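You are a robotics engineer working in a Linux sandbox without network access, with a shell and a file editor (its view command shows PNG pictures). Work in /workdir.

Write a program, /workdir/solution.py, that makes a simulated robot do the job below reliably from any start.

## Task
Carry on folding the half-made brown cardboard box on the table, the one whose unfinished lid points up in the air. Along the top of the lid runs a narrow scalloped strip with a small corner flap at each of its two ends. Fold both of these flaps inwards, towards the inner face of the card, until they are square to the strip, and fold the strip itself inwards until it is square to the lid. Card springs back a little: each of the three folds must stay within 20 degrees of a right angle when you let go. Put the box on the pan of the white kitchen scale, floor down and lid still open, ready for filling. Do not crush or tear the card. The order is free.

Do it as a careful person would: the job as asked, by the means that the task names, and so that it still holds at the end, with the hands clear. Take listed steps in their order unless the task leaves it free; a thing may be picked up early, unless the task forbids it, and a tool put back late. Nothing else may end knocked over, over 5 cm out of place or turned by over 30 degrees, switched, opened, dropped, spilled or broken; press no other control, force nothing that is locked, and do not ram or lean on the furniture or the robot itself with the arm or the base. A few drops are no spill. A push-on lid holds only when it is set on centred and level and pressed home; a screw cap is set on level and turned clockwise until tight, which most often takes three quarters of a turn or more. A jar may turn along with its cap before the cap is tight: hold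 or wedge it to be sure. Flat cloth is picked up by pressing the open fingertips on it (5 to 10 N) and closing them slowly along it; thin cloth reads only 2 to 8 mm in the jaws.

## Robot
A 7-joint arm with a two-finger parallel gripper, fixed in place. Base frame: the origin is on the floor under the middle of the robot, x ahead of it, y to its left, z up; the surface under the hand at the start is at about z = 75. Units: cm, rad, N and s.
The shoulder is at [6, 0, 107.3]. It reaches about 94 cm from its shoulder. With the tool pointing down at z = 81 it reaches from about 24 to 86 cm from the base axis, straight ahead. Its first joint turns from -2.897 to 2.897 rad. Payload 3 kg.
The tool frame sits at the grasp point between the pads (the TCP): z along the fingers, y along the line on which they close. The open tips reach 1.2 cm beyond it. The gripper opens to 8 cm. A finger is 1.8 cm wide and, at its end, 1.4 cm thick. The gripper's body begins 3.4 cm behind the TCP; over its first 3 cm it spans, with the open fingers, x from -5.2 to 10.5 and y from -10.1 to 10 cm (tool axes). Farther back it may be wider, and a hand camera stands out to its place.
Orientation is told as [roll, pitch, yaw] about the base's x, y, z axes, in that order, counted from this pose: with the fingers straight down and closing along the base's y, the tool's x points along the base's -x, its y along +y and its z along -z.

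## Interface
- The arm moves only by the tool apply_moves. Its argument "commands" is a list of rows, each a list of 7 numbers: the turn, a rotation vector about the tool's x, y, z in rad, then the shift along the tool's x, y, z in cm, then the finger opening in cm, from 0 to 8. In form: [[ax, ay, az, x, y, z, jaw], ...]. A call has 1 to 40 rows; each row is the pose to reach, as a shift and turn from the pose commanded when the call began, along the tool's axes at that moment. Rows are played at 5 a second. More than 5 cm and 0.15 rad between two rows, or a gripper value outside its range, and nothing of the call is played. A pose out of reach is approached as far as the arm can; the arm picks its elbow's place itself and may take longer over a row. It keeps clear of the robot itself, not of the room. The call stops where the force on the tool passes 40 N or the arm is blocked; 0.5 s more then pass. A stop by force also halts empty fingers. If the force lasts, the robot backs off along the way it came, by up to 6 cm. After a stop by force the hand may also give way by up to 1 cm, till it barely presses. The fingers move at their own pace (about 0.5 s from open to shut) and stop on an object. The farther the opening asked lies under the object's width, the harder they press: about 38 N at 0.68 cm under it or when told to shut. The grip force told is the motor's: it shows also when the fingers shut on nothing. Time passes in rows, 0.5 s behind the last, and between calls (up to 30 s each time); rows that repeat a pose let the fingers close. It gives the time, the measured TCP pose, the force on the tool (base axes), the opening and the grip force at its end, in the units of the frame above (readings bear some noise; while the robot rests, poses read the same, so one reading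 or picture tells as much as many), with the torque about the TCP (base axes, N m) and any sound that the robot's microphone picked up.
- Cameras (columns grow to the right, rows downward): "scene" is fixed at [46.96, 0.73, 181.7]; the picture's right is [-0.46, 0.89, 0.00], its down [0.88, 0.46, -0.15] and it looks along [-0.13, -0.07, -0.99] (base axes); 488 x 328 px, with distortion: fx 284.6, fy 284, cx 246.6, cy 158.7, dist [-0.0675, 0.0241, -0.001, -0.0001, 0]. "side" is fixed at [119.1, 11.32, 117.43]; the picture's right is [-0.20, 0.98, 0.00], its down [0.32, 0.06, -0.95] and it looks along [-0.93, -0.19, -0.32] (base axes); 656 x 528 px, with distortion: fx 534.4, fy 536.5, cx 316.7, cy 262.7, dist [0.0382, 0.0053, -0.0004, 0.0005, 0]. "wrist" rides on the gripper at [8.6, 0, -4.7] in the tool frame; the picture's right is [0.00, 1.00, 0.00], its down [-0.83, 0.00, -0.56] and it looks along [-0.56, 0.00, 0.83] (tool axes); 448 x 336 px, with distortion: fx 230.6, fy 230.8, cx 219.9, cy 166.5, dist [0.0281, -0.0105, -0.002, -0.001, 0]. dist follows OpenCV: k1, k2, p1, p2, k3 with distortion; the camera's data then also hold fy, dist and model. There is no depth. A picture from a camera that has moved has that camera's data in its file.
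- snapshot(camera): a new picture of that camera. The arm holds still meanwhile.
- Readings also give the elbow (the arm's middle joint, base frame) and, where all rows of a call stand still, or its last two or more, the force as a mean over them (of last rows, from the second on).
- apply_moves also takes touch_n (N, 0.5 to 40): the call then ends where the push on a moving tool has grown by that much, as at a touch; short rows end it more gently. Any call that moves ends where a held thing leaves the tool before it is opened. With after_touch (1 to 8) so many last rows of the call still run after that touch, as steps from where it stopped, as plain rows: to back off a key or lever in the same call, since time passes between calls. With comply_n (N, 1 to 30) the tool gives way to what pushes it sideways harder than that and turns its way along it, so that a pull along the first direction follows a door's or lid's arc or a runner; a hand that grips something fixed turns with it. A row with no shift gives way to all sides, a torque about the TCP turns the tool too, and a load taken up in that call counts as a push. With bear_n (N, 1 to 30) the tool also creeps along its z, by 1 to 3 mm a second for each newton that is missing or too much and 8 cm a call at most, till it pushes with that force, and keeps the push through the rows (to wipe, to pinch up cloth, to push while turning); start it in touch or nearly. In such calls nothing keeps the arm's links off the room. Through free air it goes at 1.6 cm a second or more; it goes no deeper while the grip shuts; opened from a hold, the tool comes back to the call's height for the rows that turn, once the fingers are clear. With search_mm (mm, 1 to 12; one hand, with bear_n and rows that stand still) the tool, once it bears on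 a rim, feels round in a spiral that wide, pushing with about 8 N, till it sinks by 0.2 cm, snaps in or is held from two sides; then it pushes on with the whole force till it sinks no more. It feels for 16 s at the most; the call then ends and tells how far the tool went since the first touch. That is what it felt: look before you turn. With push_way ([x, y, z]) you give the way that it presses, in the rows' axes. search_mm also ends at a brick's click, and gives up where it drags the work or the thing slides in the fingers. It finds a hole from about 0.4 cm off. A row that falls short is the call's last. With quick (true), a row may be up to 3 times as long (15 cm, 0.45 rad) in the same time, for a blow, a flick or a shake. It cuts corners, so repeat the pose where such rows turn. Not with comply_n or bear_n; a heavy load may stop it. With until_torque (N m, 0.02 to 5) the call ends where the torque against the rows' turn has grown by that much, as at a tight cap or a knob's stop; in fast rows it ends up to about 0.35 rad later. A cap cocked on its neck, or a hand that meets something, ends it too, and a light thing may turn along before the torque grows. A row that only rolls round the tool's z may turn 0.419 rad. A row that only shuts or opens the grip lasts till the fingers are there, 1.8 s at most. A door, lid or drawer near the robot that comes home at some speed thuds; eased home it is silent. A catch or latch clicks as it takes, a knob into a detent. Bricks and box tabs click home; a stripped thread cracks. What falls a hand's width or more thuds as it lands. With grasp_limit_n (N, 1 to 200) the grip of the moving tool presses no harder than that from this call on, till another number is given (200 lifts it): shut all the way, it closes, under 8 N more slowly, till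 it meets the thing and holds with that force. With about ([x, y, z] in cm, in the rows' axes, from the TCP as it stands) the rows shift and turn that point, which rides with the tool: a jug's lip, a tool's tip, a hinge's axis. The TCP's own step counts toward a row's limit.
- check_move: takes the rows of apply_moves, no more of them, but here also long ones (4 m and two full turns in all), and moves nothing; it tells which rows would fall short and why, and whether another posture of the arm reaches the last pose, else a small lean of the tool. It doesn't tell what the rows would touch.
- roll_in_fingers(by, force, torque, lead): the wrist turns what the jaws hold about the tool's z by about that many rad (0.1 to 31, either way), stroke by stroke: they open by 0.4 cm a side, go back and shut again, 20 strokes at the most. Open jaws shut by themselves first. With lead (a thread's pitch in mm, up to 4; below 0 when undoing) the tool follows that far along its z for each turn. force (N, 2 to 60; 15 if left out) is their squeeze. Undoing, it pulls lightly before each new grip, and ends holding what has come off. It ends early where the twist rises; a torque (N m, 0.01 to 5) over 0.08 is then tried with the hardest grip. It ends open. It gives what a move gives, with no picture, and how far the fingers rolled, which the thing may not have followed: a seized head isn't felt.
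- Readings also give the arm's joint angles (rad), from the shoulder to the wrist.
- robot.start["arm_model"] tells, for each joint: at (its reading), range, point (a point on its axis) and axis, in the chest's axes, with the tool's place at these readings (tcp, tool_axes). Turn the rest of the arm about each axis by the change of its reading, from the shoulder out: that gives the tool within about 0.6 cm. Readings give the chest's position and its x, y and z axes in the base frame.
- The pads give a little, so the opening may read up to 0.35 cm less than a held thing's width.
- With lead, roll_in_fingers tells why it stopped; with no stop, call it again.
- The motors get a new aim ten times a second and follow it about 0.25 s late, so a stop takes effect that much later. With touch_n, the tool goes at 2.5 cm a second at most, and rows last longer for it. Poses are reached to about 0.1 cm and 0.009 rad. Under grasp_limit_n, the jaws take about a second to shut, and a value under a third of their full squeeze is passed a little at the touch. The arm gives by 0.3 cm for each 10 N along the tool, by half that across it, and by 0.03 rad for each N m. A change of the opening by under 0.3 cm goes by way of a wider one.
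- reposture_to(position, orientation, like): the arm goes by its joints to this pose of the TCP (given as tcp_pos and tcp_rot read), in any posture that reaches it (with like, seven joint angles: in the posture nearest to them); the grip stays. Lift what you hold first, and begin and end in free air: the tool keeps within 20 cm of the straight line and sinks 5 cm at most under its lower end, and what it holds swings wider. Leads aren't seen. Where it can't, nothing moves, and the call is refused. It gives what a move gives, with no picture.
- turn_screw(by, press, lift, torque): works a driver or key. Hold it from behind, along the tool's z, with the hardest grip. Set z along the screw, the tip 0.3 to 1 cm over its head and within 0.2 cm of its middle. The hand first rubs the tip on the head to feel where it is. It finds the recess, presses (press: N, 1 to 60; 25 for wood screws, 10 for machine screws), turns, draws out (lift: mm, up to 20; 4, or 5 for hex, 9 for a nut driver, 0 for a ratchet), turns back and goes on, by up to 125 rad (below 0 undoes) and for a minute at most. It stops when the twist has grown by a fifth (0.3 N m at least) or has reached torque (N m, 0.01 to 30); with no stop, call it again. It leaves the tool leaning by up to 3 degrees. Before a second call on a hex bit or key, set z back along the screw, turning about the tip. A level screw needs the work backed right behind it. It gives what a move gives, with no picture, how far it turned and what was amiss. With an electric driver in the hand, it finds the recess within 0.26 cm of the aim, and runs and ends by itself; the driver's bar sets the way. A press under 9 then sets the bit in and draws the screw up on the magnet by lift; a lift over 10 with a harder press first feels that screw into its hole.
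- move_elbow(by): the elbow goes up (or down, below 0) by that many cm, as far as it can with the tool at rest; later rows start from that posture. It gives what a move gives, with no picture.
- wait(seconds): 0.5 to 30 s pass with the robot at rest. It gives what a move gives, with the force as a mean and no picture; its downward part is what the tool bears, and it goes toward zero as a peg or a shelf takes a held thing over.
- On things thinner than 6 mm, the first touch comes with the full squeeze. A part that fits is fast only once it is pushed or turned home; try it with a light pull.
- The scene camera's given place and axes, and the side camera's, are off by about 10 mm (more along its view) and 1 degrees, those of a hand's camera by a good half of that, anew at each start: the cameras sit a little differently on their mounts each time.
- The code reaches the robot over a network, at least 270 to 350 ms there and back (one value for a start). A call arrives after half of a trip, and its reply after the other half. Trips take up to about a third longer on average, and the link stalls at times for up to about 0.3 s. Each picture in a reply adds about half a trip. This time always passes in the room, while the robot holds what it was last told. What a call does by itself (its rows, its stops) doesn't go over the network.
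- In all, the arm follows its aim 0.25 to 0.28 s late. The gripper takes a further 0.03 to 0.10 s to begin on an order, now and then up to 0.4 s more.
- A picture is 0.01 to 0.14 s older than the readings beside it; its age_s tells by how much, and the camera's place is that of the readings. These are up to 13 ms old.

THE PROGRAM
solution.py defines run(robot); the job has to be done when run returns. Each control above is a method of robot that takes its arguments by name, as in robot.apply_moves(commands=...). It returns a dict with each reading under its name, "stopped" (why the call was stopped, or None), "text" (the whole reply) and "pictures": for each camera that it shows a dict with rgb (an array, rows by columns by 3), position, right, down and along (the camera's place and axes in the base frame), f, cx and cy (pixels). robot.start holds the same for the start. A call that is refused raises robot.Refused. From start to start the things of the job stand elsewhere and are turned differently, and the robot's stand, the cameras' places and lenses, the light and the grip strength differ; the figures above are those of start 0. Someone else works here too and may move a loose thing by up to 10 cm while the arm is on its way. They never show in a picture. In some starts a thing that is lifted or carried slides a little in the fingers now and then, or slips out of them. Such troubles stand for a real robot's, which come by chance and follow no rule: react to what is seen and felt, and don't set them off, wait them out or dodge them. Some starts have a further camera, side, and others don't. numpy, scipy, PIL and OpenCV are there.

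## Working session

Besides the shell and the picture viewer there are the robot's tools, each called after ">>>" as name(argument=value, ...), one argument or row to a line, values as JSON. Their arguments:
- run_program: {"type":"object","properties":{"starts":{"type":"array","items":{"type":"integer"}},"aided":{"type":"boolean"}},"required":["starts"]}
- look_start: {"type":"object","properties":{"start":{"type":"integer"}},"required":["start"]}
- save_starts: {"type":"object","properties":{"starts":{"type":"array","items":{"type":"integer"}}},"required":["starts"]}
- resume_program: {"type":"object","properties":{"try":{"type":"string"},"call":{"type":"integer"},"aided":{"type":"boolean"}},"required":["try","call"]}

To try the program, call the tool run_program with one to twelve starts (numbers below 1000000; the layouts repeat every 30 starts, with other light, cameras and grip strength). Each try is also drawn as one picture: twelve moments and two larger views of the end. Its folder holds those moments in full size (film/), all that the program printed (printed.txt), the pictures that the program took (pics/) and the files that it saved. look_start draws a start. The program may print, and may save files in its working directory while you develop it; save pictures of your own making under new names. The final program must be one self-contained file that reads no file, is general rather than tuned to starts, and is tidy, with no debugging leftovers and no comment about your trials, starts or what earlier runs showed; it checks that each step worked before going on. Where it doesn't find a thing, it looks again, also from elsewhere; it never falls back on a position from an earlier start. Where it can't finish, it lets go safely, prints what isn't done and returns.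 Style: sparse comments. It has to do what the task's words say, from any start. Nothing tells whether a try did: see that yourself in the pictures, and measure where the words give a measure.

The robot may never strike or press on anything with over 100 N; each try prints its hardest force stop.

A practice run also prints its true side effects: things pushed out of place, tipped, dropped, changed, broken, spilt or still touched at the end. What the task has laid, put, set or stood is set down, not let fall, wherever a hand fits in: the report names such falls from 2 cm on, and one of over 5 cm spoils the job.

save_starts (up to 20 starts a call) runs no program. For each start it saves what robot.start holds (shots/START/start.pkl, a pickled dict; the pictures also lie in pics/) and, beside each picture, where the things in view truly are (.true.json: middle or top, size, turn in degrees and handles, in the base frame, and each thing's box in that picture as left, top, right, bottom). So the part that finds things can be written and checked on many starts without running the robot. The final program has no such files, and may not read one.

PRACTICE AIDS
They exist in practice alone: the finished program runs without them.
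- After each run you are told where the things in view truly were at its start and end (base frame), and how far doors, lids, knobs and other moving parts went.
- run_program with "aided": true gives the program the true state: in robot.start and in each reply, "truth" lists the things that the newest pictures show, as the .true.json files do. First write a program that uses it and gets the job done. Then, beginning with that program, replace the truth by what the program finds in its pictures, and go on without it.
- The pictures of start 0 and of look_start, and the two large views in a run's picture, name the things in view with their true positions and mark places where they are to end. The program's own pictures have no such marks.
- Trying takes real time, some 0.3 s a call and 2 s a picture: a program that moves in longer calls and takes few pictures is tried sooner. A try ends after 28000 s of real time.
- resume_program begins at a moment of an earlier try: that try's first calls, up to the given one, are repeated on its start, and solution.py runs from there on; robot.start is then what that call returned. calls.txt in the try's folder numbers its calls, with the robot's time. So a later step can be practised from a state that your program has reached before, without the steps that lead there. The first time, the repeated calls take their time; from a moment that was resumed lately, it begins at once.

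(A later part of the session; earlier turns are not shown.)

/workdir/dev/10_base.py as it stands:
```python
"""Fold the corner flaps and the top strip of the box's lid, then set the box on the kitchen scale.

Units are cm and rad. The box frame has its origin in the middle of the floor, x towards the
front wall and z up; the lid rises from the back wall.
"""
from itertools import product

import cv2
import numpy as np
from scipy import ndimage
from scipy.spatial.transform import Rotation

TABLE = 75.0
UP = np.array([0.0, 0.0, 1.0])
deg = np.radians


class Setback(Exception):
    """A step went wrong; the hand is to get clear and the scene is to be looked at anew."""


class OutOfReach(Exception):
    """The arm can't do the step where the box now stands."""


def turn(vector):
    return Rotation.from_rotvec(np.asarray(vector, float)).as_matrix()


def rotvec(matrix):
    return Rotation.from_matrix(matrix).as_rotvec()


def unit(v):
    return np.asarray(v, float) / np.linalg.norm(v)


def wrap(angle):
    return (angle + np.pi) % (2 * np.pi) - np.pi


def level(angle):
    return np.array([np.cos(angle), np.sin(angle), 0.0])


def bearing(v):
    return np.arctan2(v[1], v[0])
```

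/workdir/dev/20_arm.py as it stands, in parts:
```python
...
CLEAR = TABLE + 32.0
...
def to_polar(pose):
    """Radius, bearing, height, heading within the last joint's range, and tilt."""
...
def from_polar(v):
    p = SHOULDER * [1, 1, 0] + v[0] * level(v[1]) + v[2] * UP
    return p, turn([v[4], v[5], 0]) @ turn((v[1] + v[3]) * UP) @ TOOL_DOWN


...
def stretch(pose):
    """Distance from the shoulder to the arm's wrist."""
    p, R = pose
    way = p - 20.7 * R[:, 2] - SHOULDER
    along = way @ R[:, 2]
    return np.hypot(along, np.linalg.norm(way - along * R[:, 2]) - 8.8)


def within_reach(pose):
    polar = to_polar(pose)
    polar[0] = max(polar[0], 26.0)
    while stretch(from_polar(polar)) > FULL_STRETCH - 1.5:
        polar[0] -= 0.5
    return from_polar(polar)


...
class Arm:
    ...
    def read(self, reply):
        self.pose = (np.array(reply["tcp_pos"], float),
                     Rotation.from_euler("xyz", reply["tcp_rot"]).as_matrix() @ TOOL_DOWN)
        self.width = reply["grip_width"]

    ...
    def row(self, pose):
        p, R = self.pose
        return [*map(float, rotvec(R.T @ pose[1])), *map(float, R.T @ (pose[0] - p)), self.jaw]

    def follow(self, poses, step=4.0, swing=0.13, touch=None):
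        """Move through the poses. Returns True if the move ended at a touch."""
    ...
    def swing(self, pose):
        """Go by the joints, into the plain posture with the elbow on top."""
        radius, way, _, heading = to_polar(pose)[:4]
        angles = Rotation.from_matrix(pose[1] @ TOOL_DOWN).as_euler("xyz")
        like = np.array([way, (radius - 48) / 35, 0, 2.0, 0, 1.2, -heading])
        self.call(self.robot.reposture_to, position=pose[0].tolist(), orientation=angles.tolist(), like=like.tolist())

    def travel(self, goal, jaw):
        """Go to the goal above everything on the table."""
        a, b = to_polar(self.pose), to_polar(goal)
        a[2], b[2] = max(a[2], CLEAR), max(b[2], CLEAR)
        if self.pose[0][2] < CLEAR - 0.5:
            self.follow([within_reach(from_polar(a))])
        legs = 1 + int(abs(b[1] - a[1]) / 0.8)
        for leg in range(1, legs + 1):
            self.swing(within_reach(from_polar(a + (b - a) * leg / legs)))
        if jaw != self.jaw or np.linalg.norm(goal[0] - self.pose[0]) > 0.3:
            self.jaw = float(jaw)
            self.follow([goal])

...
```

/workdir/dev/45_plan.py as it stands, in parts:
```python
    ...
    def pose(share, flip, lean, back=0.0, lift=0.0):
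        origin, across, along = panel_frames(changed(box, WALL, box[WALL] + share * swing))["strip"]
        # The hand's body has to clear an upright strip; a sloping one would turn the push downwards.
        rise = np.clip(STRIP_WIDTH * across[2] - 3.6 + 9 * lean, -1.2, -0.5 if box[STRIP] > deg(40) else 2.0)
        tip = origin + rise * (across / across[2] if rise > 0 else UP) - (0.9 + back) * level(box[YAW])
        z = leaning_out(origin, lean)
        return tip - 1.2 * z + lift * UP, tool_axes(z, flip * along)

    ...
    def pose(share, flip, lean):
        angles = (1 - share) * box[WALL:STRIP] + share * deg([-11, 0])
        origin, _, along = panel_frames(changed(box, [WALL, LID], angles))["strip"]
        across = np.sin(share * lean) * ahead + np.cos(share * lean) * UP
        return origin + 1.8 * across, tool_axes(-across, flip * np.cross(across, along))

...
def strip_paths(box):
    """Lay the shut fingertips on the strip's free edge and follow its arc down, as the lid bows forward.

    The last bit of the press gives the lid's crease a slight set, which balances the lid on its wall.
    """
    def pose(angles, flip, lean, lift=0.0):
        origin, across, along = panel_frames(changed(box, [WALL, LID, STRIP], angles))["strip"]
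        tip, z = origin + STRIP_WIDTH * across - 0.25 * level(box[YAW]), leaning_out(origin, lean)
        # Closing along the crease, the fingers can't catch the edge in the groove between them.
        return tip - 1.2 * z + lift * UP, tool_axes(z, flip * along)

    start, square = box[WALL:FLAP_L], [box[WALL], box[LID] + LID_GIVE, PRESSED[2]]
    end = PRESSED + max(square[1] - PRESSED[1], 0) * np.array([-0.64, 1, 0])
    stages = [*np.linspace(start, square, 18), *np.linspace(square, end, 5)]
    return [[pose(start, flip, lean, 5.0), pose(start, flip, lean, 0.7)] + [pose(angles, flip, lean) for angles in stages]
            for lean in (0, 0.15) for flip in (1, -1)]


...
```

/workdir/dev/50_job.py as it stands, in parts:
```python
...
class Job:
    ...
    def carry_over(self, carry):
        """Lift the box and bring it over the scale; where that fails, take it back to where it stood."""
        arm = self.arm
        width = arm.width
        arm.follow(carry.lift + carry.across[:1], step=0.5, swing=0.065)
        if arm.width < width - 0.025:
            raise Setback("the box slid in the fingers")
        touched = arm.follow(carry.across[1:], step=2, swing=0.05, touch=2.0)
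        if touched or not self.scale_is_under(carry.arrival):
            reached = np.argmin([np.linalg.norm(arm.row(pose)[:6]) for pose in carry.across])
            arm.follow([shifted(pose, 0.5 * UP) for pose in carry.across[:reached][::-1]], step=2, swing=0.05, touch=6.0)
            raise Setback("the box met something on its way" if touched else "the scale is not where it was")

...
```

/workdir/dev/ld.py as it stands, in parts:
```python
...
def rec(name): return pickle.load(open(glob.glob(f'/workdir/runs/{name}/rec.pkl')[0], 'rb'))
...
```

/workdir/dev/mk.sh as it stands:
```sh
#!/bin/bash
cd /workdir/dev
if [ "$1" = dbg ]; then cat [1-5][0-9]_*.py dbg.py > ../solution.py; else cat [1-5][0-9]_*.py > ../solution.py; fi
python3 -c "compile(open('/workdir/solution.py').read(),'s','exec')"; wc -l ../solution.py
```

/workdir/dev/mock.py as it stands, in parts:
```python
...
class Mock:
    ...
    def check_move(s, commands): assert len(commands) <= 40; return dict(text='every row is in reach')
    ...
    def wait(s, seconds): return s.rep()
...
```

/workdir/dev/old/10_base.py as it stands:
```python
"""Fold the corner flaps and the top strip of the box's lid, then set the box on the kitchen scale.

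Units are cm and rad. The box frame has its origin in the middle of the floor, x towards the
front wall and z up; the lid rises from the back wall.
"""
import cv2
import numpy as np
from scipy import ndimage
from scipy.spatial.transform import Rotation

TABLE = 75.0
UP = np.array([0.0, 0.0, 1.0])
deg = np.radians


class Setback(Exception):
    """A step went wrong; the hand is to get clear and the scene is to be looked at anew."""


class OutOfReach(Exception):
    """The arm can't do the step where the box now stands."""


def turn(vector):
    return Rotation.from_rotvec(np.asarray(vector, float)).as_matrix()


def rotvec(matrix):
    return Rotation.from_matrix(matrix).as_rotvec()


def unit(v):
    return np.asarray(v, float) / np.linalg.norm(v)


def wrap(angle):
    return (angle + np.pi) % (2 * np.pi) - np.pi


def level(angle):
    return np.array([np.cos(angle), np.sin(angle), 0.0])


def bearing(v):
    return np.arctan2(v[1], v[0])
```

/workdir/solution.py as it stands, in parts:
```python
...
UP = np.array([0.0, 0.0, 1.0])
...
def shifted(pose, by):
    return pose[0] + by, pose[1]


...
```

```bash
cd /workdir/runs && ls -d 08[5-9]*; for d in 086*39* 086*57*; do echo == $d; head -c 2500 $d/printed.txt; echo; tail -n 60 $d/calls.txt | head -5; done
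```

```text
085_start54
086_start2
086_start39
086_start41
086_start57
== 086_start39
S 7 -10 0 30 11 10 err 0.1 1  m 0.85
S 22 -5 5 29 10 9 err 0.1 1  m 0.83
S 40 -11 3 27 10 89 err 0.0 1  m 0.88
S 55 -5 6 26 10 89 err 0.0 1  m 0.82
S 73 -13 6 26 90 89 err 0.1 1  m 0.86
S 88 -8 11 25 90 89 err 0.1 1  m 0.85
S 102 -12 14 82 89 89 err 0.1 2  m 0.84
  scale 108 0.1
  slipped 122 0.07 0.06 13 [76.6, 79.8]
  down 126 81.18 flip -1 None
  left at 131 [43.1, 14.2, 75.0] 0 [-3. 13. 77.] meant [43.06 14.13 74.97]
Looking again, as the box met something on its way.
S 138 -3 12 76 89 89 err 0.1 1  m 0.88
S 152 -13 19 82 88 89 err 0.1 2  m 0.85
  scale 158 0.1
  # moved 170 apply_moves t 408.4 [41.9 46.5 79.3 41.5 55.7 76.8] -> [41.1 45.9 77.3 41.5 55.7 76.8] tcp [36.99, 41.74, 82.21]
  slipped 172 0.04 0.07 13 [76.9, 80.0]
  # moved 173 apply_moves t 411.4 [42.  46.7 78.5 41.5 55.7 76.8] -> [39.  44.4 77.1 41.5 55.7 76.8] tcp [37.0, 41.75, 82.19]
  # moved 175 apply_moves t 418.2 [39.8 45.3 77.4 41.5 55.7 76.8] -> [37.7 43.1 77.1 41.5 55.7 76.8] tcp [30.09, 34.57, 91.42]
  left at 177 [37.7, 43.1, 77.1] 7 [-5. 15. 74.] meant [41.94 46.72 74.98]
Looking again, as a move fell short.
Looking again, as a move fell short.
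Looking again, as a move fell short.
Looking again, as a move fell short.
Looking again, as a move fell short.
Looking again, as a move fell short.
Looking again, as a move fell short.
Looking again, as a move fell short.
Looking again, as a move fell short.
Looking again, as a move fell short.
Looking again, as a move fell short.
Looking again, as a move fell short.
Looking again, as a move fell short.
Looking again, as a move fell short.
Looking again, as a move fell short.
Looking again, as a move fell short.
Not done: putting the box on the scale's pan.

133 314.9 s reposture_to
134 315.2 s snapshot
135 319.0 s reposture_to
136 319.3 s snapshot
137 323.2 s reposture_to
== 086_start57
S 6 -11 0 29 9 10 err 0.1 1  m 0.85
S 21 -7 5 30 10 9 err 0.2 1  m 0.81
S 39 -10 3 28 9 89 err 0.1 2  m 0.84
S 57 -8 1 28 89 88 err 0.2 3  m 0.83
S 71 -12 17 84 89 88 err 0.2 2  m 0.84
  scale 78 0.1
  slipped 91 0.05 0.11 13 [76.0, 79.9]
  down 95 81.68 flip 1 None
  left at 100 [47.1, 15.6, 75.0] 0 [-7. 10. 72.] meant [47.04 15.36 74.84]
Looking again, as the box met something on its way.
S 107 -8 10 71 90 88 err 0.1 2  m 0.84
S 121 -13 16 83 89 88 err 0.2 2  m 0.81
  scale 128 0.1
  slipped 141 0.09 0.04 13 [76.8, 79.6]
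  # moved 142 apply_moves t 334.7 [36.4 37.5 78.2 32.1 46.3 76.8] -> [36.4 36.4 76.6 32.1 46.3 76.8] tcp [31.4, 32.5, 82.26]
  # moved 144 apply_moves t 342.4 [36.5 36.4 76.6 32.1 46.3 76.8] -> [33.7 33.2 76.5 32.1 46.3 76.8] tcp [24.01, 25.08, 96.58]
  left at 146 [33.7, 33.2, 76.5] 10 [-18.  10.  77.] meant [36.37 37.41 74.84]
Looking again, as a move fell short.
Looking again, as a move fell short.
Looking again, as a move fell short.
Looking again, as a move fell short.
Looking again, as a move fell short.
Looking again, as a move fell short.
Looking again, as a move fell short.
Looking again, as a move fell short.
Looking again, as a move fell short.
Looking again, as a move fell short.
Looking again, as a move fell short.
Looking again, as a move fell short.
Looking again, as a move fell short.
Looking again, as a move fell short.
Looking again, as a move fell short.
Looking again, as a move fell short.
Looking again, as a move fell short.
Looking again, as a move fell short.
Not done: putting the box on the scale's pan.

104 244.5 s reposture_to
105 244.9 s snapshot
106 248.9 s reposture_to
107 249.2 s snapshot
108 255.2 s reposture_to
```

```bash
cd /workdir/dev && cat ld.py; cat > t_stuck.py <<'E'
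exec(open('ld.py').read()) if False else None
import pickle, numpy as np
src=''.join(open(f).read() for f in sorted(__import__('glob').glob('[1-5][0-9]_*.py')))
exec(src)
np.set_printoptions(precision=2,suppress=True)
for s in (39,57):
    r=pickle.load(open(f'../runs/086_start{s}/rec.pkl','rb'))
    for e in r['log'][-5:]:
        print(s,e['n'],e['tag'],e['pose'][0],to_polar(e['pose']),e['pose'][1][:,2],stretch(e['pose']))
E
python3 t_stuck.py; tail -n 25 ../runs/086_start57/calls.txt; ls ../runs/086_start57
```

```text
import pickle, json, glob, sys, os, numpy as np, cv2
np.set_printoptions(precision=2, suppress=True, linewidth=200)
for f in sorted(glob.glob('/workdir/dev/[1-5][0-9]_*.py')): exec(compile(open(f).read(), f, 'exec'))
def shot(n):
    d = pickle.load(open(f'/workdir/shots/{n}/start.pkl', 'rb')); T = {}
    for f in glob.glob(f'/workdir/shots/{n}/pics/*.true.json'):
        for t in json.load(open(f))['things']: T[t['name']] = t
    b = T['half-folded box']; v = np.array(T['right lid corner flap']['handles'][0]) - T['left lid corner flap']['handles'][0]
    yaw = deg(b['yaw']); yaw += np.clip(wrap(bearing(v) - np.pi / 2 - yaw), -.008, .008)
    return d, T, half_made(*b['centre'][:2], yaw)
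def rec(name): return pickle.load(open(glob.glob(f'/workdir/runs/{name}/rec.pkl')[0], 'rb'))
def save(ims, cols, name='/tmp/a.png'):
    ims = [np.clip(i, 0, 255).astype(np.uint8) for i in ims]; ims = [np.dstack([i] * 3) if i.ndim == 2 else i for i in ims]
    h, w = ims[0].shape[:2]; ims = [cv2.resize(i, (w, h)) for i in ims]
    while len(ims) % cols: ims.append(np.zeros_like(ims[0]))
    cv2.imwrite(name, np.vstack([np.hstack(ims[i:i + cols]) for i in range(0, len(ims), cols)])[..., ::-1])
M0 = np.zeros(6)
39 163 confirm_box<place<work [38.48  4.35 99.94] [32.77  0.13 99.94 -0.58  0.    0.  ] [-0.  0. -1.] 27.507107739517725
39 165 confirm_box<place<work [38.4   4.49 84.19] [32.71  0.14 84.19 -0.59  0.04 -0.02] [ 0.02  0.04 -1.  ] 23.60711224086122
39 172 carry_over<place<work [36.99 41.74 82.19] [51.99  0.93 82.19 -1.71  0.16 -0.17] [ 0.17  0.16 -0.97] 39.3173641862995
39 176 place<work<run [30.09 34.57 91.42] [42.14  0.96 91.42 -1.74  0.23 -0.23] [ 0.22  0.22 -0.95] 27.368785113489942
39 177 place<work<run [30.09 34.57 91.42] [42.14  0.96 91.42 -1.74  0.23 -0.23] [ 0.22  0.22 -0.95] 27.368785113489942
57 132 confirm_box<place<work [37.57 20.51 99.63] [37.65  0.58 99.63  0.54 -0.01 -0.01] [ 0.01 -0.01 -1.  ] 31.59330467538348
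57 134 confirm_box<place<work [37.83 20.32 83.57] [37.76  0.57 83.57  0.55 -0.01 -0.01] [ 0.01 -0.01 -1.  ] 29.06697524380411
57 141 carry_over<place<work [31.41 32.49 82.27] [41.25  0.91 82.27  1.44  0.16 -0.16] [ 0.16  0.16 -0.97] 28.89289309277635
57 145 place<work<run [24.01 25.08 96.58] [30.88  0.95 96.58  1.4   0.17 -0.17] [ 0.17  0.17 -0.97] 18.882611897966257
57 146 place<work<run [24.01 25.08 96.58] [30.88  0.95 96.58  1.4   0.17 -0.17] [ 0.17  0.17 -0.97] 18.882611897966257
139 331.2 s apply_moves
140 332.6 s apply_moves
141 333.0 s snapshot
142 334.7 s apply_moves
143 337.0 s apply_moves
144 342.4 s apply_moves
145 342.9 s snapshot
146 343.5 s snapshot
147 344.8 s apply_moves
148 346.0 s apply_moves
149 347.1 s apply_moves
150 348.3 s apply_moves
151 349.4 s apply_moves
152 350.5 s apply_moves
153 351.6 s apply_moves
154 352.7 s apply_moves
155 353.9 s apply_moves
156 355.1 s apply_moves
157 356.2 s apply_moves
158 357.3 s apply_moves
159 358.4 s apply_moves
160 359.6 s apply_moves
161 360.7 s apply_moves
162 361.8 s apply_moves
163 363.0 s apply_moves
calls.txt
film
film.png
pics
printed.txt
rec.pkl
solution.py
```

```bash
cd /workdir/dev && cat 10_base.py 20_arm.py > ../solution.py && cat >> ../solution.py <<'E'

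def run(robot):
    np.set_printoptions(precision=2, suppress=True)
    o = robot.wait(seconds=.5); print(o['text'][:700])
    print([ (j['range']) for j in robot.start['arm_model']['joints']] if 'arm_model' in robot.start and 'joints' in robot.start['arm_model'] else list(robot.start))
    arm = Arm(robot); arm.read(o)
    a = to_polar(arm.pose); print(a); a[2] = CLEAR
    g = within_reach(from_polar(a))
    print(robot.check_move(commands=[arm.row(g)])['text'][:600])
    a[4:] = 0
    g = within_reach(from_polar(a))
    print(robot.check_move(commands=[arm.row(g)])['text'][:600])
E
```

```text
(no output)
```

>>> resume_program(
  try="086_start39",
  call=177,
)

```text
start 39: the program ran to its end; ended at 421 s after 3 calls; force stops 0; side effects: none; picture: runs/087_start39/film.png
truly, at the start (base frame, cm): right lid corner flap middle [56.3, 17.2, 95.9], turned to 10.0 degrees (shut 90.0, open 0.0); left lid corner flap middle [37.8, 26.4, 95.9], turned to 10.0 degrees (shut 90.0, open 0.0); front lid skirt middle [47.2, 22.1, 96.0], turned to 30.0 degrees (shut 90.0, open 0.0); half-folded box middle [43.3, 14.2, 75.0], turned -116.0 degrees; kitchen scale pan top [41.5, 55.7, 76.8], turned -45.0 degrees; lid left locking tongue middle [37.8, 27.2, 92.2], turned to -0.0 degrees (shut 11.0, open 0.0); left lid skirt middle [37.6, 26.3, 87.5], turned to -0.0 degrees (shut 90.0, open 0.0)
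truly, at the end (base frame, cm): right lid corner flap middle [46.9, 37.9, 93.3], turned to 89.7 degrees (shut 90.0, open 0.0); left lid corner flap middle [35.3, 49.4, 95.2], turned to 89.0 degrees (shut 90.0, open 0.0); front lid skirt middle [41.5, 43.7, 96.4], turned to 73.5 degrees (shut 90.0, open 0.0); half-folded box middle [37.7, 43.1, 77.1], turned -135.0 degrees; kitchen scale pan top [41.5, 55.7, 76.8], turned -45.0 degrees; front wall middle [33.8, 38.6, 80.5], turned to 90.0 degrees (shut 90.0, open 0.0); front left locking tongue middle [30.4, 45.4, 82.5], turned to 25.0 degrees (shut 25.0, open 0.0); front left corner flap middle [30.3, 46.1, 81.5], turned to 89.9 degrees (shut 90.0, open 0.0); front right locking tongue middle [40.9, 35.0, 80.7], turned to 25.0 degrees (shut 25.0, open 0.0); front right corner flap middle [41.4, 35.2, 79.7], turned to 90.0 degrees (shut 90.0, open 0.0); left wall middle [32.4, 48.4, 81.3], turned to 90.0 degrees (shut 90.0, open 0.0); lid panel middle [43.1, 46.3, 90.1], turned to 15.3 degrees (shut 90.0, open 0.0); right wall middle [43.6, 37.2, 79.4], turned to 90.0 degrees (shut 90.0, open 0.0); back left locking tongue middle [34.9, 50.8, 82.4], turned to 0.0 degrees (shut 25.0, open 0.0); kitchen scale tare button middle [38.0, 44.4, 76.9], slid to -0.0 (shut 0.0, open 0.2); lid left locking tongue middle [35.5, 53.0, 95.5], turned to 0.0 degrees (shut 11.0, open 0.0)
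truly, parts that move: right lid corner flap turns from 90 (shut) to 0 (open) degrees: 10 at the start, 9 to 90.6 on the way, 89.7 at the end; left lid corner flap turns from 90 (shut) to 0 (open) degrees: 10 at the start, 10 to 90.1 on the way, 89 at the end; front lid skirt turns from 90 (shut) to 0 (open) degrees: 30 at the start, 24 to 91.3 on the way, 73.5 at the end; lid left locking tongue turns from 11 (shut) to 0 (open) degrees: -0 at the start, -0 to -0 on the way, 0 at the end; left lid skirt turns from 90 (shut) to 0 (open) degrees: -0 at the start, -0 to 0.2 on the way, 0.2 at the end; lid panel turns from 90 (shut) to 0 (open) degrees: -0 at the start, -0 to 24.3 on the way, 15.3 at the end; back left locking tongue turns from 25 (shut) to 0 (open) degrees: 0 at the start, 0 to 0 on the way, 0 at the end; back left corner flap turns from 90 (shut) to 0 (open) degrees: 93 at the start, 92.9 to 93 on the way, 92.9 at the end
t: 420.3
tcp_pos: [30.08, 34.59, 91.3]
tcp_rot: [0.321, -0.003, -0.778]
wrist_force: [-0.4, 0.0, -0.5]
mean force: [-0.13, -0.03, 0.27]
wrist_torque: [-0.01, 0.0, -0.01]
grip_width: 7.99
finger_force: 0.0
joint angles: [2.852, 0.67, -1.651, 2.721, 1.323, 0.532, 0.862]
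elbow: [-9.87, 13.12, 132.45]
chest position: [-0.0, 0.0, 107.31]
chest axes: [[1.0, 0.0, 0.0], [0.0, 1.0, 0.0], [0.0, 0.0, 1.0]]
['stopped', 'text', 't', 'tcp_pos', 'tcp_rot', 'wrist_force', 'wrist_torque', 'grip_width', 'finger_force', 'joint angles', 'elbow', 'chest position', 'chest axes', 'taken', 'pictures', 'arm_model']
[42.15  0.96 91.3  -1.74  0.23 -0.23]
would fall short: row 1 (row 1: the arm would meet the robot's body; short by 15.7 cm and 0.0 rad; another posture of the arm reaches the last pose)
would fall short: row 1 (row 1: the arm would meet the robot's body; short by 15.7 cm and 0.314 rad; another posture of the arm reaches the last pose)
```

```bash
cd /workdir/dev && cat 10_base.py 20_arm.py > ../solution.py && cat >> ../solution.py <<'E'

def run(robot):
    np.set_printoptions(precision=2, suppress=True)
    o = robot.wait(seconds=.5)
    arm = Arm(robot); arm.read(o)
    for k in range(2):
        try:
            o = robot.move_elbow(by=15); print(o['text'][:90], o['joint angles'], o['elbow'], o['stopped'], o['text'][-200:])
        except robot.Refused as e: print('refused', e)
    arm.read(o)
    a = to_polar(arm.pose); print(a); a[2] = CLEAR
    g = within_reach(from_polar(a))
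    print(robot.check_move(commands=[arm.row(g)])['text'][:600])
    arm.follow([g]); o = robot.wait(seconds=.5); print(o['joint angles'], o['elbow'])
E
```

```text
(no output)
```

>>> resume_program(
  try="086_start39",
  call=177,
)

```text
start 39: the program crashed; ended at 424 s after 5 calls; force stops 0; side effects: none; picture: runs/088_start39/film.png
truly, at the start (base frame, cm): right lid corner flap middle [56.3, 17.2, 95.9], turned to 10.0 degrees (shut 90.0, open 0.0); left lid corner flap middle [37.8, 26.4, 95.9], turned to 10.0 degrees (shut 90.0, open 0.0); front lid skirt middle [47.2, 22.1, 96.0], turned to 30.0 degrees (shut 90.0, open 0.0); half-folded box middle [43.3, 14.2, 75.0], turned -116.0 degrees; kitchen scale pan top [41.5, 55.7, 76.8], turned -45.0 degrees; lid left locking tongue middle [37.8, 27.2, 92.2], turned to -0.0 degrees (shut 11.0, open 0.0); left lid skirt middle [37.6, 26.3, 87.5], turned to -0.0 degrees (shut 90.0, open 0.0)
truly, at the end (base frame, cm): right lid corner flap middle [46.9, 37.9, 93.3], turned to 89.7 degrees (shut 90.0, open 0.0); left lid corner flap middle [35.3, 49.4, 95.2], turned to 89.0 degrees (shut 90.0, open 0.0); front lid skirt middle [41.5, 43.7, 96.4], turned to 73.5 degrees (shut 90.0, open 0.0); half-folded box middle [37.7, 43.1, 77.1], turned -135.0 degrees; kitchen scale pan top [41.5, 55.7, 76.8], turned -45.0 degrees; front wall middle [33.8, 38.6, 80.5], turned to 90.0 degrees (shut 90.0, open 0.0); front left locking tongue middle [30.4, 45.4, 82.5], turned to 25.0 degrees (shut 25.0, open 0.0); front left corner flap middle [30.3, 46.1, 81.5], turned to 89.9 degrees (shut 90.0, open 0.0); front right locking tongue middle [40.9, 35.0, 80.7], turned to 25.0 degrees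 (shut 25.0, open 0.0); front right corner flap middle [41.4, 35.2, 79.7], turned to 90.0 degrees (shut 90.0, open 0.0); left wall middle [32.4, 48.4, 81.3], turned to 90.0 degrees (shut 90.0, open 0.0); lid panel middle [43.1, 46.3, 90.1], turned to 15.3 degrees (shut 90.0, open 0.0); right wall middle [43.6, 37.2, 79.4], turned to 90.0 degrees (shut 90.0, open 0.0); back left locking tongue middle [34.9, 50.8, 82.4], turned to 0.0 degrees (shut 25.0, open 0.0); back left corner flap middle [35.3, 50.9, 81.6], turned to 93.0 degrees (shut 90.0, open 0.0); left lid skirt middle [35.6, 53.7, 90.8], turned to 0.3 degrees (shut 90.0, open 0.0)
truly, parts that move: right lid corner flap turns from 90 (shut) to 0 (open) degrees: 10 at the start, 10 to 89.7 on the way, 89.7 at the end; left lid corner flap turns from 90 (shut) to 0 (open) degrees: 10 at the start, 10 to 89 on the way, 89 at the end; front lid skirt turns from 90 (shut) to 0 (open) degrees: 30 at the start, 30 to 73.5 on the way, 73.5 at the end; lid left locking tongue turns from 11 (shut) to 0 (open) degrees: -0 at the start, -0 to -0 on the way, -0 at the end; left lid skirt turns from 90 (shut) to 0 (open) degrees: -0 at the start, -0 to 0.3 on the way, 0.3 at the end; front wall turns from 90 (shut) to 0 (open) degrees: 90 at the start, 90 to 90 on the way, 90 at the end; front left locking tongue turns from 25 (shut) to 0 (open) degrees: 25 at the start, 25 to 25 on the way, 25 at the end; front left corner flap turns from 90 (shut) to 0 (open) degrees: 89.9 at the start, 89.9 to 89.9 on the way, 89.9 at the end
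t: 421.4
tcp_pos: [30.07, 34.59, 91.3]
tcp_rot: [0.321, -0.004, -0.778]
wrist_force: [-0.1 [2.852, 0.67, -1.651, 2.721, 1.323, 0.532, 0.862] [-9.92, 13.63, 132.41] None 3, 0.532, 0.862]
elbow: [-9.92, 13.63, 132.41]
out of reach, approached as far as the arm can: row 1
chest position: [-0.0, 0.0, 107.31]
chest axes: [[1.0, 0.0, 0.0], [0.0, 1.0, 0.0], [0.0, 0.0, 1.0]]
t: 422.5
tcp_pos: [30.07, 34.59, 91.3]
tcp_rot: [0.321, -0.004, -0.778]
wrist_force: [0.4, [2.852, 0.67, -1.651, 2.721, 1.323, 0.532, 0.862] [-9.92, 13.63, 132.41] None 3, 0.532, 0.862]
elbow: [-9.92, 13.63, 132.41]
out of reach, approached as far as the arm can: row 1
chest position: [-0.0, 0.0, 107.31]
chest axes: [[1.0, 0.0, 0.0], [0.0, 1.0, 0.0], [0.0, 0.0, 1.0]]
[42.14  0.96 91.3  -1.74  0.23 -0.23]
would fall short: row 1 (row 1: the arm would meet the robot's body; short by 15.7 cm and 0.0 rad; another posture of the arm reaches the last pose)
Traceback (most recent call last):
  File "solution.py", line 222, in run
    arm.follow([g]); o = robot.wait(seconds=.5); print(o['joint angles'], o['elbow'])
    ~~~~~~~~~~^^^^^
  File "solution.py", line 155, in follow
    raise Setback("a move fell short")
<run_path>.Setback: a move fell short
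```

```bash
cd /workdir/dev && python3 - <<'E'
s=open('10_base.py').read()
s=s.replace('''class OutOfReach(Exception):''','''class FellShort(Setback):
    """The arm could not follow a move from the posture that it is in."""


class OutOfReach(Exception):''')
open('10_base.py','w').write(s)
s=open('20_arm.py').read()
s=s.replace('raise Setback("a move fell short")','raise FellShort("a move fell short")')
s=s.replace('''            self.follow([within_reach(from_polar(a))])
        legs''','''            risen = within_reach(from_polar(a))
            try:
                self.follow([risen])
            except FellShort:
                self.swing(risen)
        legs''')
open('20_arm.py','w').write(s)
E
cat mkexp.py; ./mk.sh dbg; python3 mkexp.py ../runs/086_start39/rec.pkl; cat exp.py
```

```text
exec(open('ld.py').read())
e=rec(sys.argv[1])['log'][-1]
open('exp.py','w').write(f'''
_survey_plain = Job.survey
def _s(self):
    if self.box is None:
        self.robot.snapshot(camera='wrist')
        self.mount, self.mount_information = np.array({e['mount'].tolist()}), np.array({e['MI'].tolist()})
        self.box = changed(self.robot.box(), [WALL, LID], deg([-12, 12]))
    _survey_plain(self)
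Job.survey = _s
''')
1264 ../solution.py

_survey_plain = Job.survey
def _s(self):
    if self.box is None:
        self.robot.snapshot(camera='wrist')
        self.mount, self.mount_information = np.array([-0.4972377193779464, 0.07677752446257904, -0.25821063851663156, -0.0018477864958432592, 0.0016103002228172372, 0.0037867766079234914]), np.array([[1475.6528650125736, 312.44658359586526, 13.850787862874924, -7153.533428102246, 44123.77173567818, 5097.3039224271], [312.4465835958683, 988.3973661351254, 178.63922847706763, -31292.477899976177, 8431.334358897957, 848.0429617887834], [13.850787862875423, 178.63922847706758, 154.61665538118262, -7395.570114890027, 722.9945710716752, 365.52864017559045], [-7153.533428102288, -31292.477899976162, -7395.570114890031, 1091460.6382923136, -209383.55256813037, -34613.69414142793], [44123.77173567817, 8431.334358897853, 722.9945710716617, -209383.552568129, 1387373.7485881627, 193181.95682802878], [5097.303922427105, 848.0429617887763, 365.5286401755902, -34613.69414142801, 193181.95682802904, 51377.92022499964]])
        self.box = changed(self.robot.box(), [WALL, LID], deg([-12, 12]))
    _survey_plain(self)
Job.survey = _sTraceback (most recent call last):
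  File "/workdir/dev/mkexp.py", line 2, in <module>
    e=rec(sys.argv[1])['log'][-1]
      ~~~^^^^^^^^^^^^^
  File "<string>", line 11, in rec
IndexError: list index out of range
```

```bash
cd /workdir/dev && ./mk.sh dbg; python3 mkexp.py 086_start39; cat exp.py >> ../solution.py
```

```text
1264 ../solution.py
```

>>> resume_program(
  try="086_start39",
  call=177,
  aided=true,
)

```text
start 39: the program ran to its end; ended at 534 s after 54 calls; force stops 0; side effects: none; picture: runs/089_start39/film.png
truly, at the start (base frame, cm): right lid corner flap middle [56.3, 17.2, 95.9], turned to 10.0 degrees (shut 90.0, open 0.0); left lid corner flap middle [37.8, 26.4, 95.9], turned to 10.0 degrees (shut 90.0, open 0.0); front lid skirt middle [47.2, 22.1, 96.0], turned to 30.0 degrees (shut 90.0, open 0.0); half-folded box middle [43.3, 14.2, 75.0], turned -116.0 degrees; kitchen scale pan top [41.5, 55.7, 76.8], turned -45.0 degrees; lid left locking tongue middle [37.8, 27.2, 92.2], turned to -0.0 degrees (shut 11.0, open 0.0); left lid skirt middle [37.6, 26.3, 87.5], turned to -0.0 degrees (shut 90.0, open 0.0)
truly, at the end (base frame, cm): right lid corner flap middle [49.7, 52.3, 93.3], turned to 89.7 degrees (shut 90.0, open 0.0); left lid corner flap middle [38.4, 64.2, 93.3], turned to 89.0 degrees (shut 90.0, open 0.0); front lid skirt middle [43.9, 58.1, 95.4], turned to 83.6 degrees (shut 90.0, open 0.0); half-folded box middle [41.7, 56.0, 76.8], turned -136.0 degrees; kitchen scale pan top [41.5, 55.7, 76.8], turned -45.0 degrees; lid left locking tongue middle [38.4, 67.6, 93.8], turned to 0.0 degrees (shut 11.0, open 0.0); lid panel middle [46.4, 60.5, 89.6], turned to 26.7 degrees (shut 90.0, open 0.0); lid right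 locking tongue middle [53.1, 52.2, 93.8], turned to 0.0 degrees (shut 11.0, open 0.0); left lid skirt middle [39.2, 68.2, 89.2], turned to 0.3 degrees (shut 90.0, open 0.0); right lid skirt middle [53.7, 52.9, 89.2], turned to 0.2 degrees (shut 90.0, open 0.0); front left locking tongue middle [34.0, 59.0, 81.4], turned to 25.0 degrees (shut 25.0, open 0.0); front wall middle [37.4, 51.9, 80.3], turned to 90.0 degrees (shut 90.0, open 0.0); front left corner flap middle [34.1, 59.6, 80.3], turned to 89.9 degrees (shut 90.0, open 0.0); front right locking tongue middle [44.3, 48.2, 81.4], turned to 25.0 degrees (shut 25.0, open 0.0); left wall middle [36.2, 61.8, 80.1], turned to 90.0 degrees (shut 90.0, open 0.0); back left corner flap middle [39.5, 64.5, 80.7], turned to 93.0 degrees (shut 90.0, open 0.0)
truly, parts that move: right lid corner flap turns from 90 (shut) to 0 (open) degrees: 10 at the start, 10 to 89.7 on the way, 89.7 at the end; left lid corner flap turns from 90 (shut) to 0 (open) degrees: 10 at the start, 10 to 89 on the way, 89 at the end; front lid skirt turns from 90 (shut) to 0 (open) degrees: 30 at the start, 30 to 89.8 on the way, 83.6 at the end; lid left locking tongue turns from 11 (shut) to 0 (open) degrees: -0 at the start, -0 to -0 on the way, 0 at the end; left lid skirt turns from 90 (shut) to 0 (open) degrees: -0 at the start, -0 to 0.3 on the way, 0.3 at the end; front wall turns from 90 (shut) to 0 (open) degrees: 90 at the start, 89.9 to 90 on the way, 90 at the end; front left locking tongue turns from 25 (shut) to 0 (open) degrees: 25 at the start, 25 to 25 on the way, 25 at the end; front left corner flap turns from 90 (shut) to 0 (open) degrees: 89.9 at the start, 89.9 to 89.9 on the way, 89.9 at the end
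S 9 -7 15 72 89 89 err 0.1 1 TIPPED m 0.90
  scale 15 0.1
  hover 26 True (13, [78.1, 81.0]) 0.08 24.7
  down 29 81.24 flip -1 None
S 38 -4 16 74 91 89 err 0.1 2  m 0.86
S 52 -15 26 83 92 89 err 0.1 3  m 0.83
Done: the three folds are square and the box stands on the scale.
```

```bash
cd /workdir/dev && ./mk.sh && python3 - <<'E'
import ast, re, collections, pickle, glob, json
src=open('/workdir/solution.py').read()
t=ast.parse(src)
names=collections.Counter(re.findall(r'[A-Za-z_][A-Za-z_0-9]*',src))
defs=[n.name for n in ast.walk(t) if isinstance(n,(ast.FunctionDef,ast.ClassDef))]+[n.id for n in ast.walk(t) if isinstance(n,ast.Name) and isinstance(n.ctx,ast.Store)]
print('unused',sorted({d for d in defs if names[d]<2}))
print('long',[i+1 for i,l in enumerate(src.split('\n')) if len(l)>120])
print([l for l in src.split('\n') if 'open(' in l or 'pickle' in l or 'truth' in l])
zs=set()
for f in sorted(glob.glob('/workdir/shots/*/start.pkl')):
    d=pickle.load(open(f,'rb')); 
    z=[t['centre'][2] for g in glob.glob(f.replace('start.pkl','pics/*.true.json')) for t in json.load(open(g))['things'] if t['name']=='half-folded box']
    zs.add((round(d['chest position'][2],1), z[0] if z else None))
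print(zs)
E
grep -n '#' ../solution.py | grep -v -- '# ---'
```

```text
1192 ../solution.py
unused ['run']
long [805, 1109]
[]
{(107.3, 75.0)}
198:            # Turns of more than half a circle must not flip to the short way round.
236:        # Redness tells card from table and scale in light and shade alike.
635:# A scale is [x, y, yaw]: the middle of its pan and the way from there to its display.
742:        # The hand's body has to clear an upright strip; a sloping one would turn the push downwards.
784:    # The slight lift keeps the lid taut, so that it does not buckle.
799:        # Closing along the crease, the fingers can't catch the edge in the groove between them.
878:                # With flip 1 a knob on the arm's wrist points at the strip.
994:                return  # The box stands on it and hides it.
1094:            # A box that has slid hangs on the hand by its strip, till the hand sinks back.
1157:            steps.sort(key=lambda step: step == STRIP)  # The folded strip would bar the way to the front wall.
```

```bash
cd /workdir/dev && python3 - <<'E'
s=open('45_plan.py').read()
s=s.replace('''    return [[pose(start, flip, lean, 5.0), pose(start, flip, lean, 0.7)] + [pose(angles, flip, lean) for angles in stages]
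''','''    return [[pose(start, flip, lean, lift) for lift in (5.0, 0.7)] + [pose(angles, flip, lean) for angles in stages]
''')
open('45_plan.py','w').write(s)
s=open('50_job.py').read()
s=s.replace('''            arm.follow([shifted(pose, 0.5 * UP) for pose in carry.across[:reached][::-1]], step=2, swing=0.05, touch=6.0)
''','''            way_back = [shifted(pose, 0.5 * UP) for pose in carry.across[:reached][::-1]]
            arm.follow(way_back, step=2, swing=0.05, touch=6.0)
''')
open('50_job.py','w').write(s)
E
./mk.sh; awk 'length>120' ../solution.py; cp ../solution.py final_v1.py
```

```text
1193 ../solution.py
```

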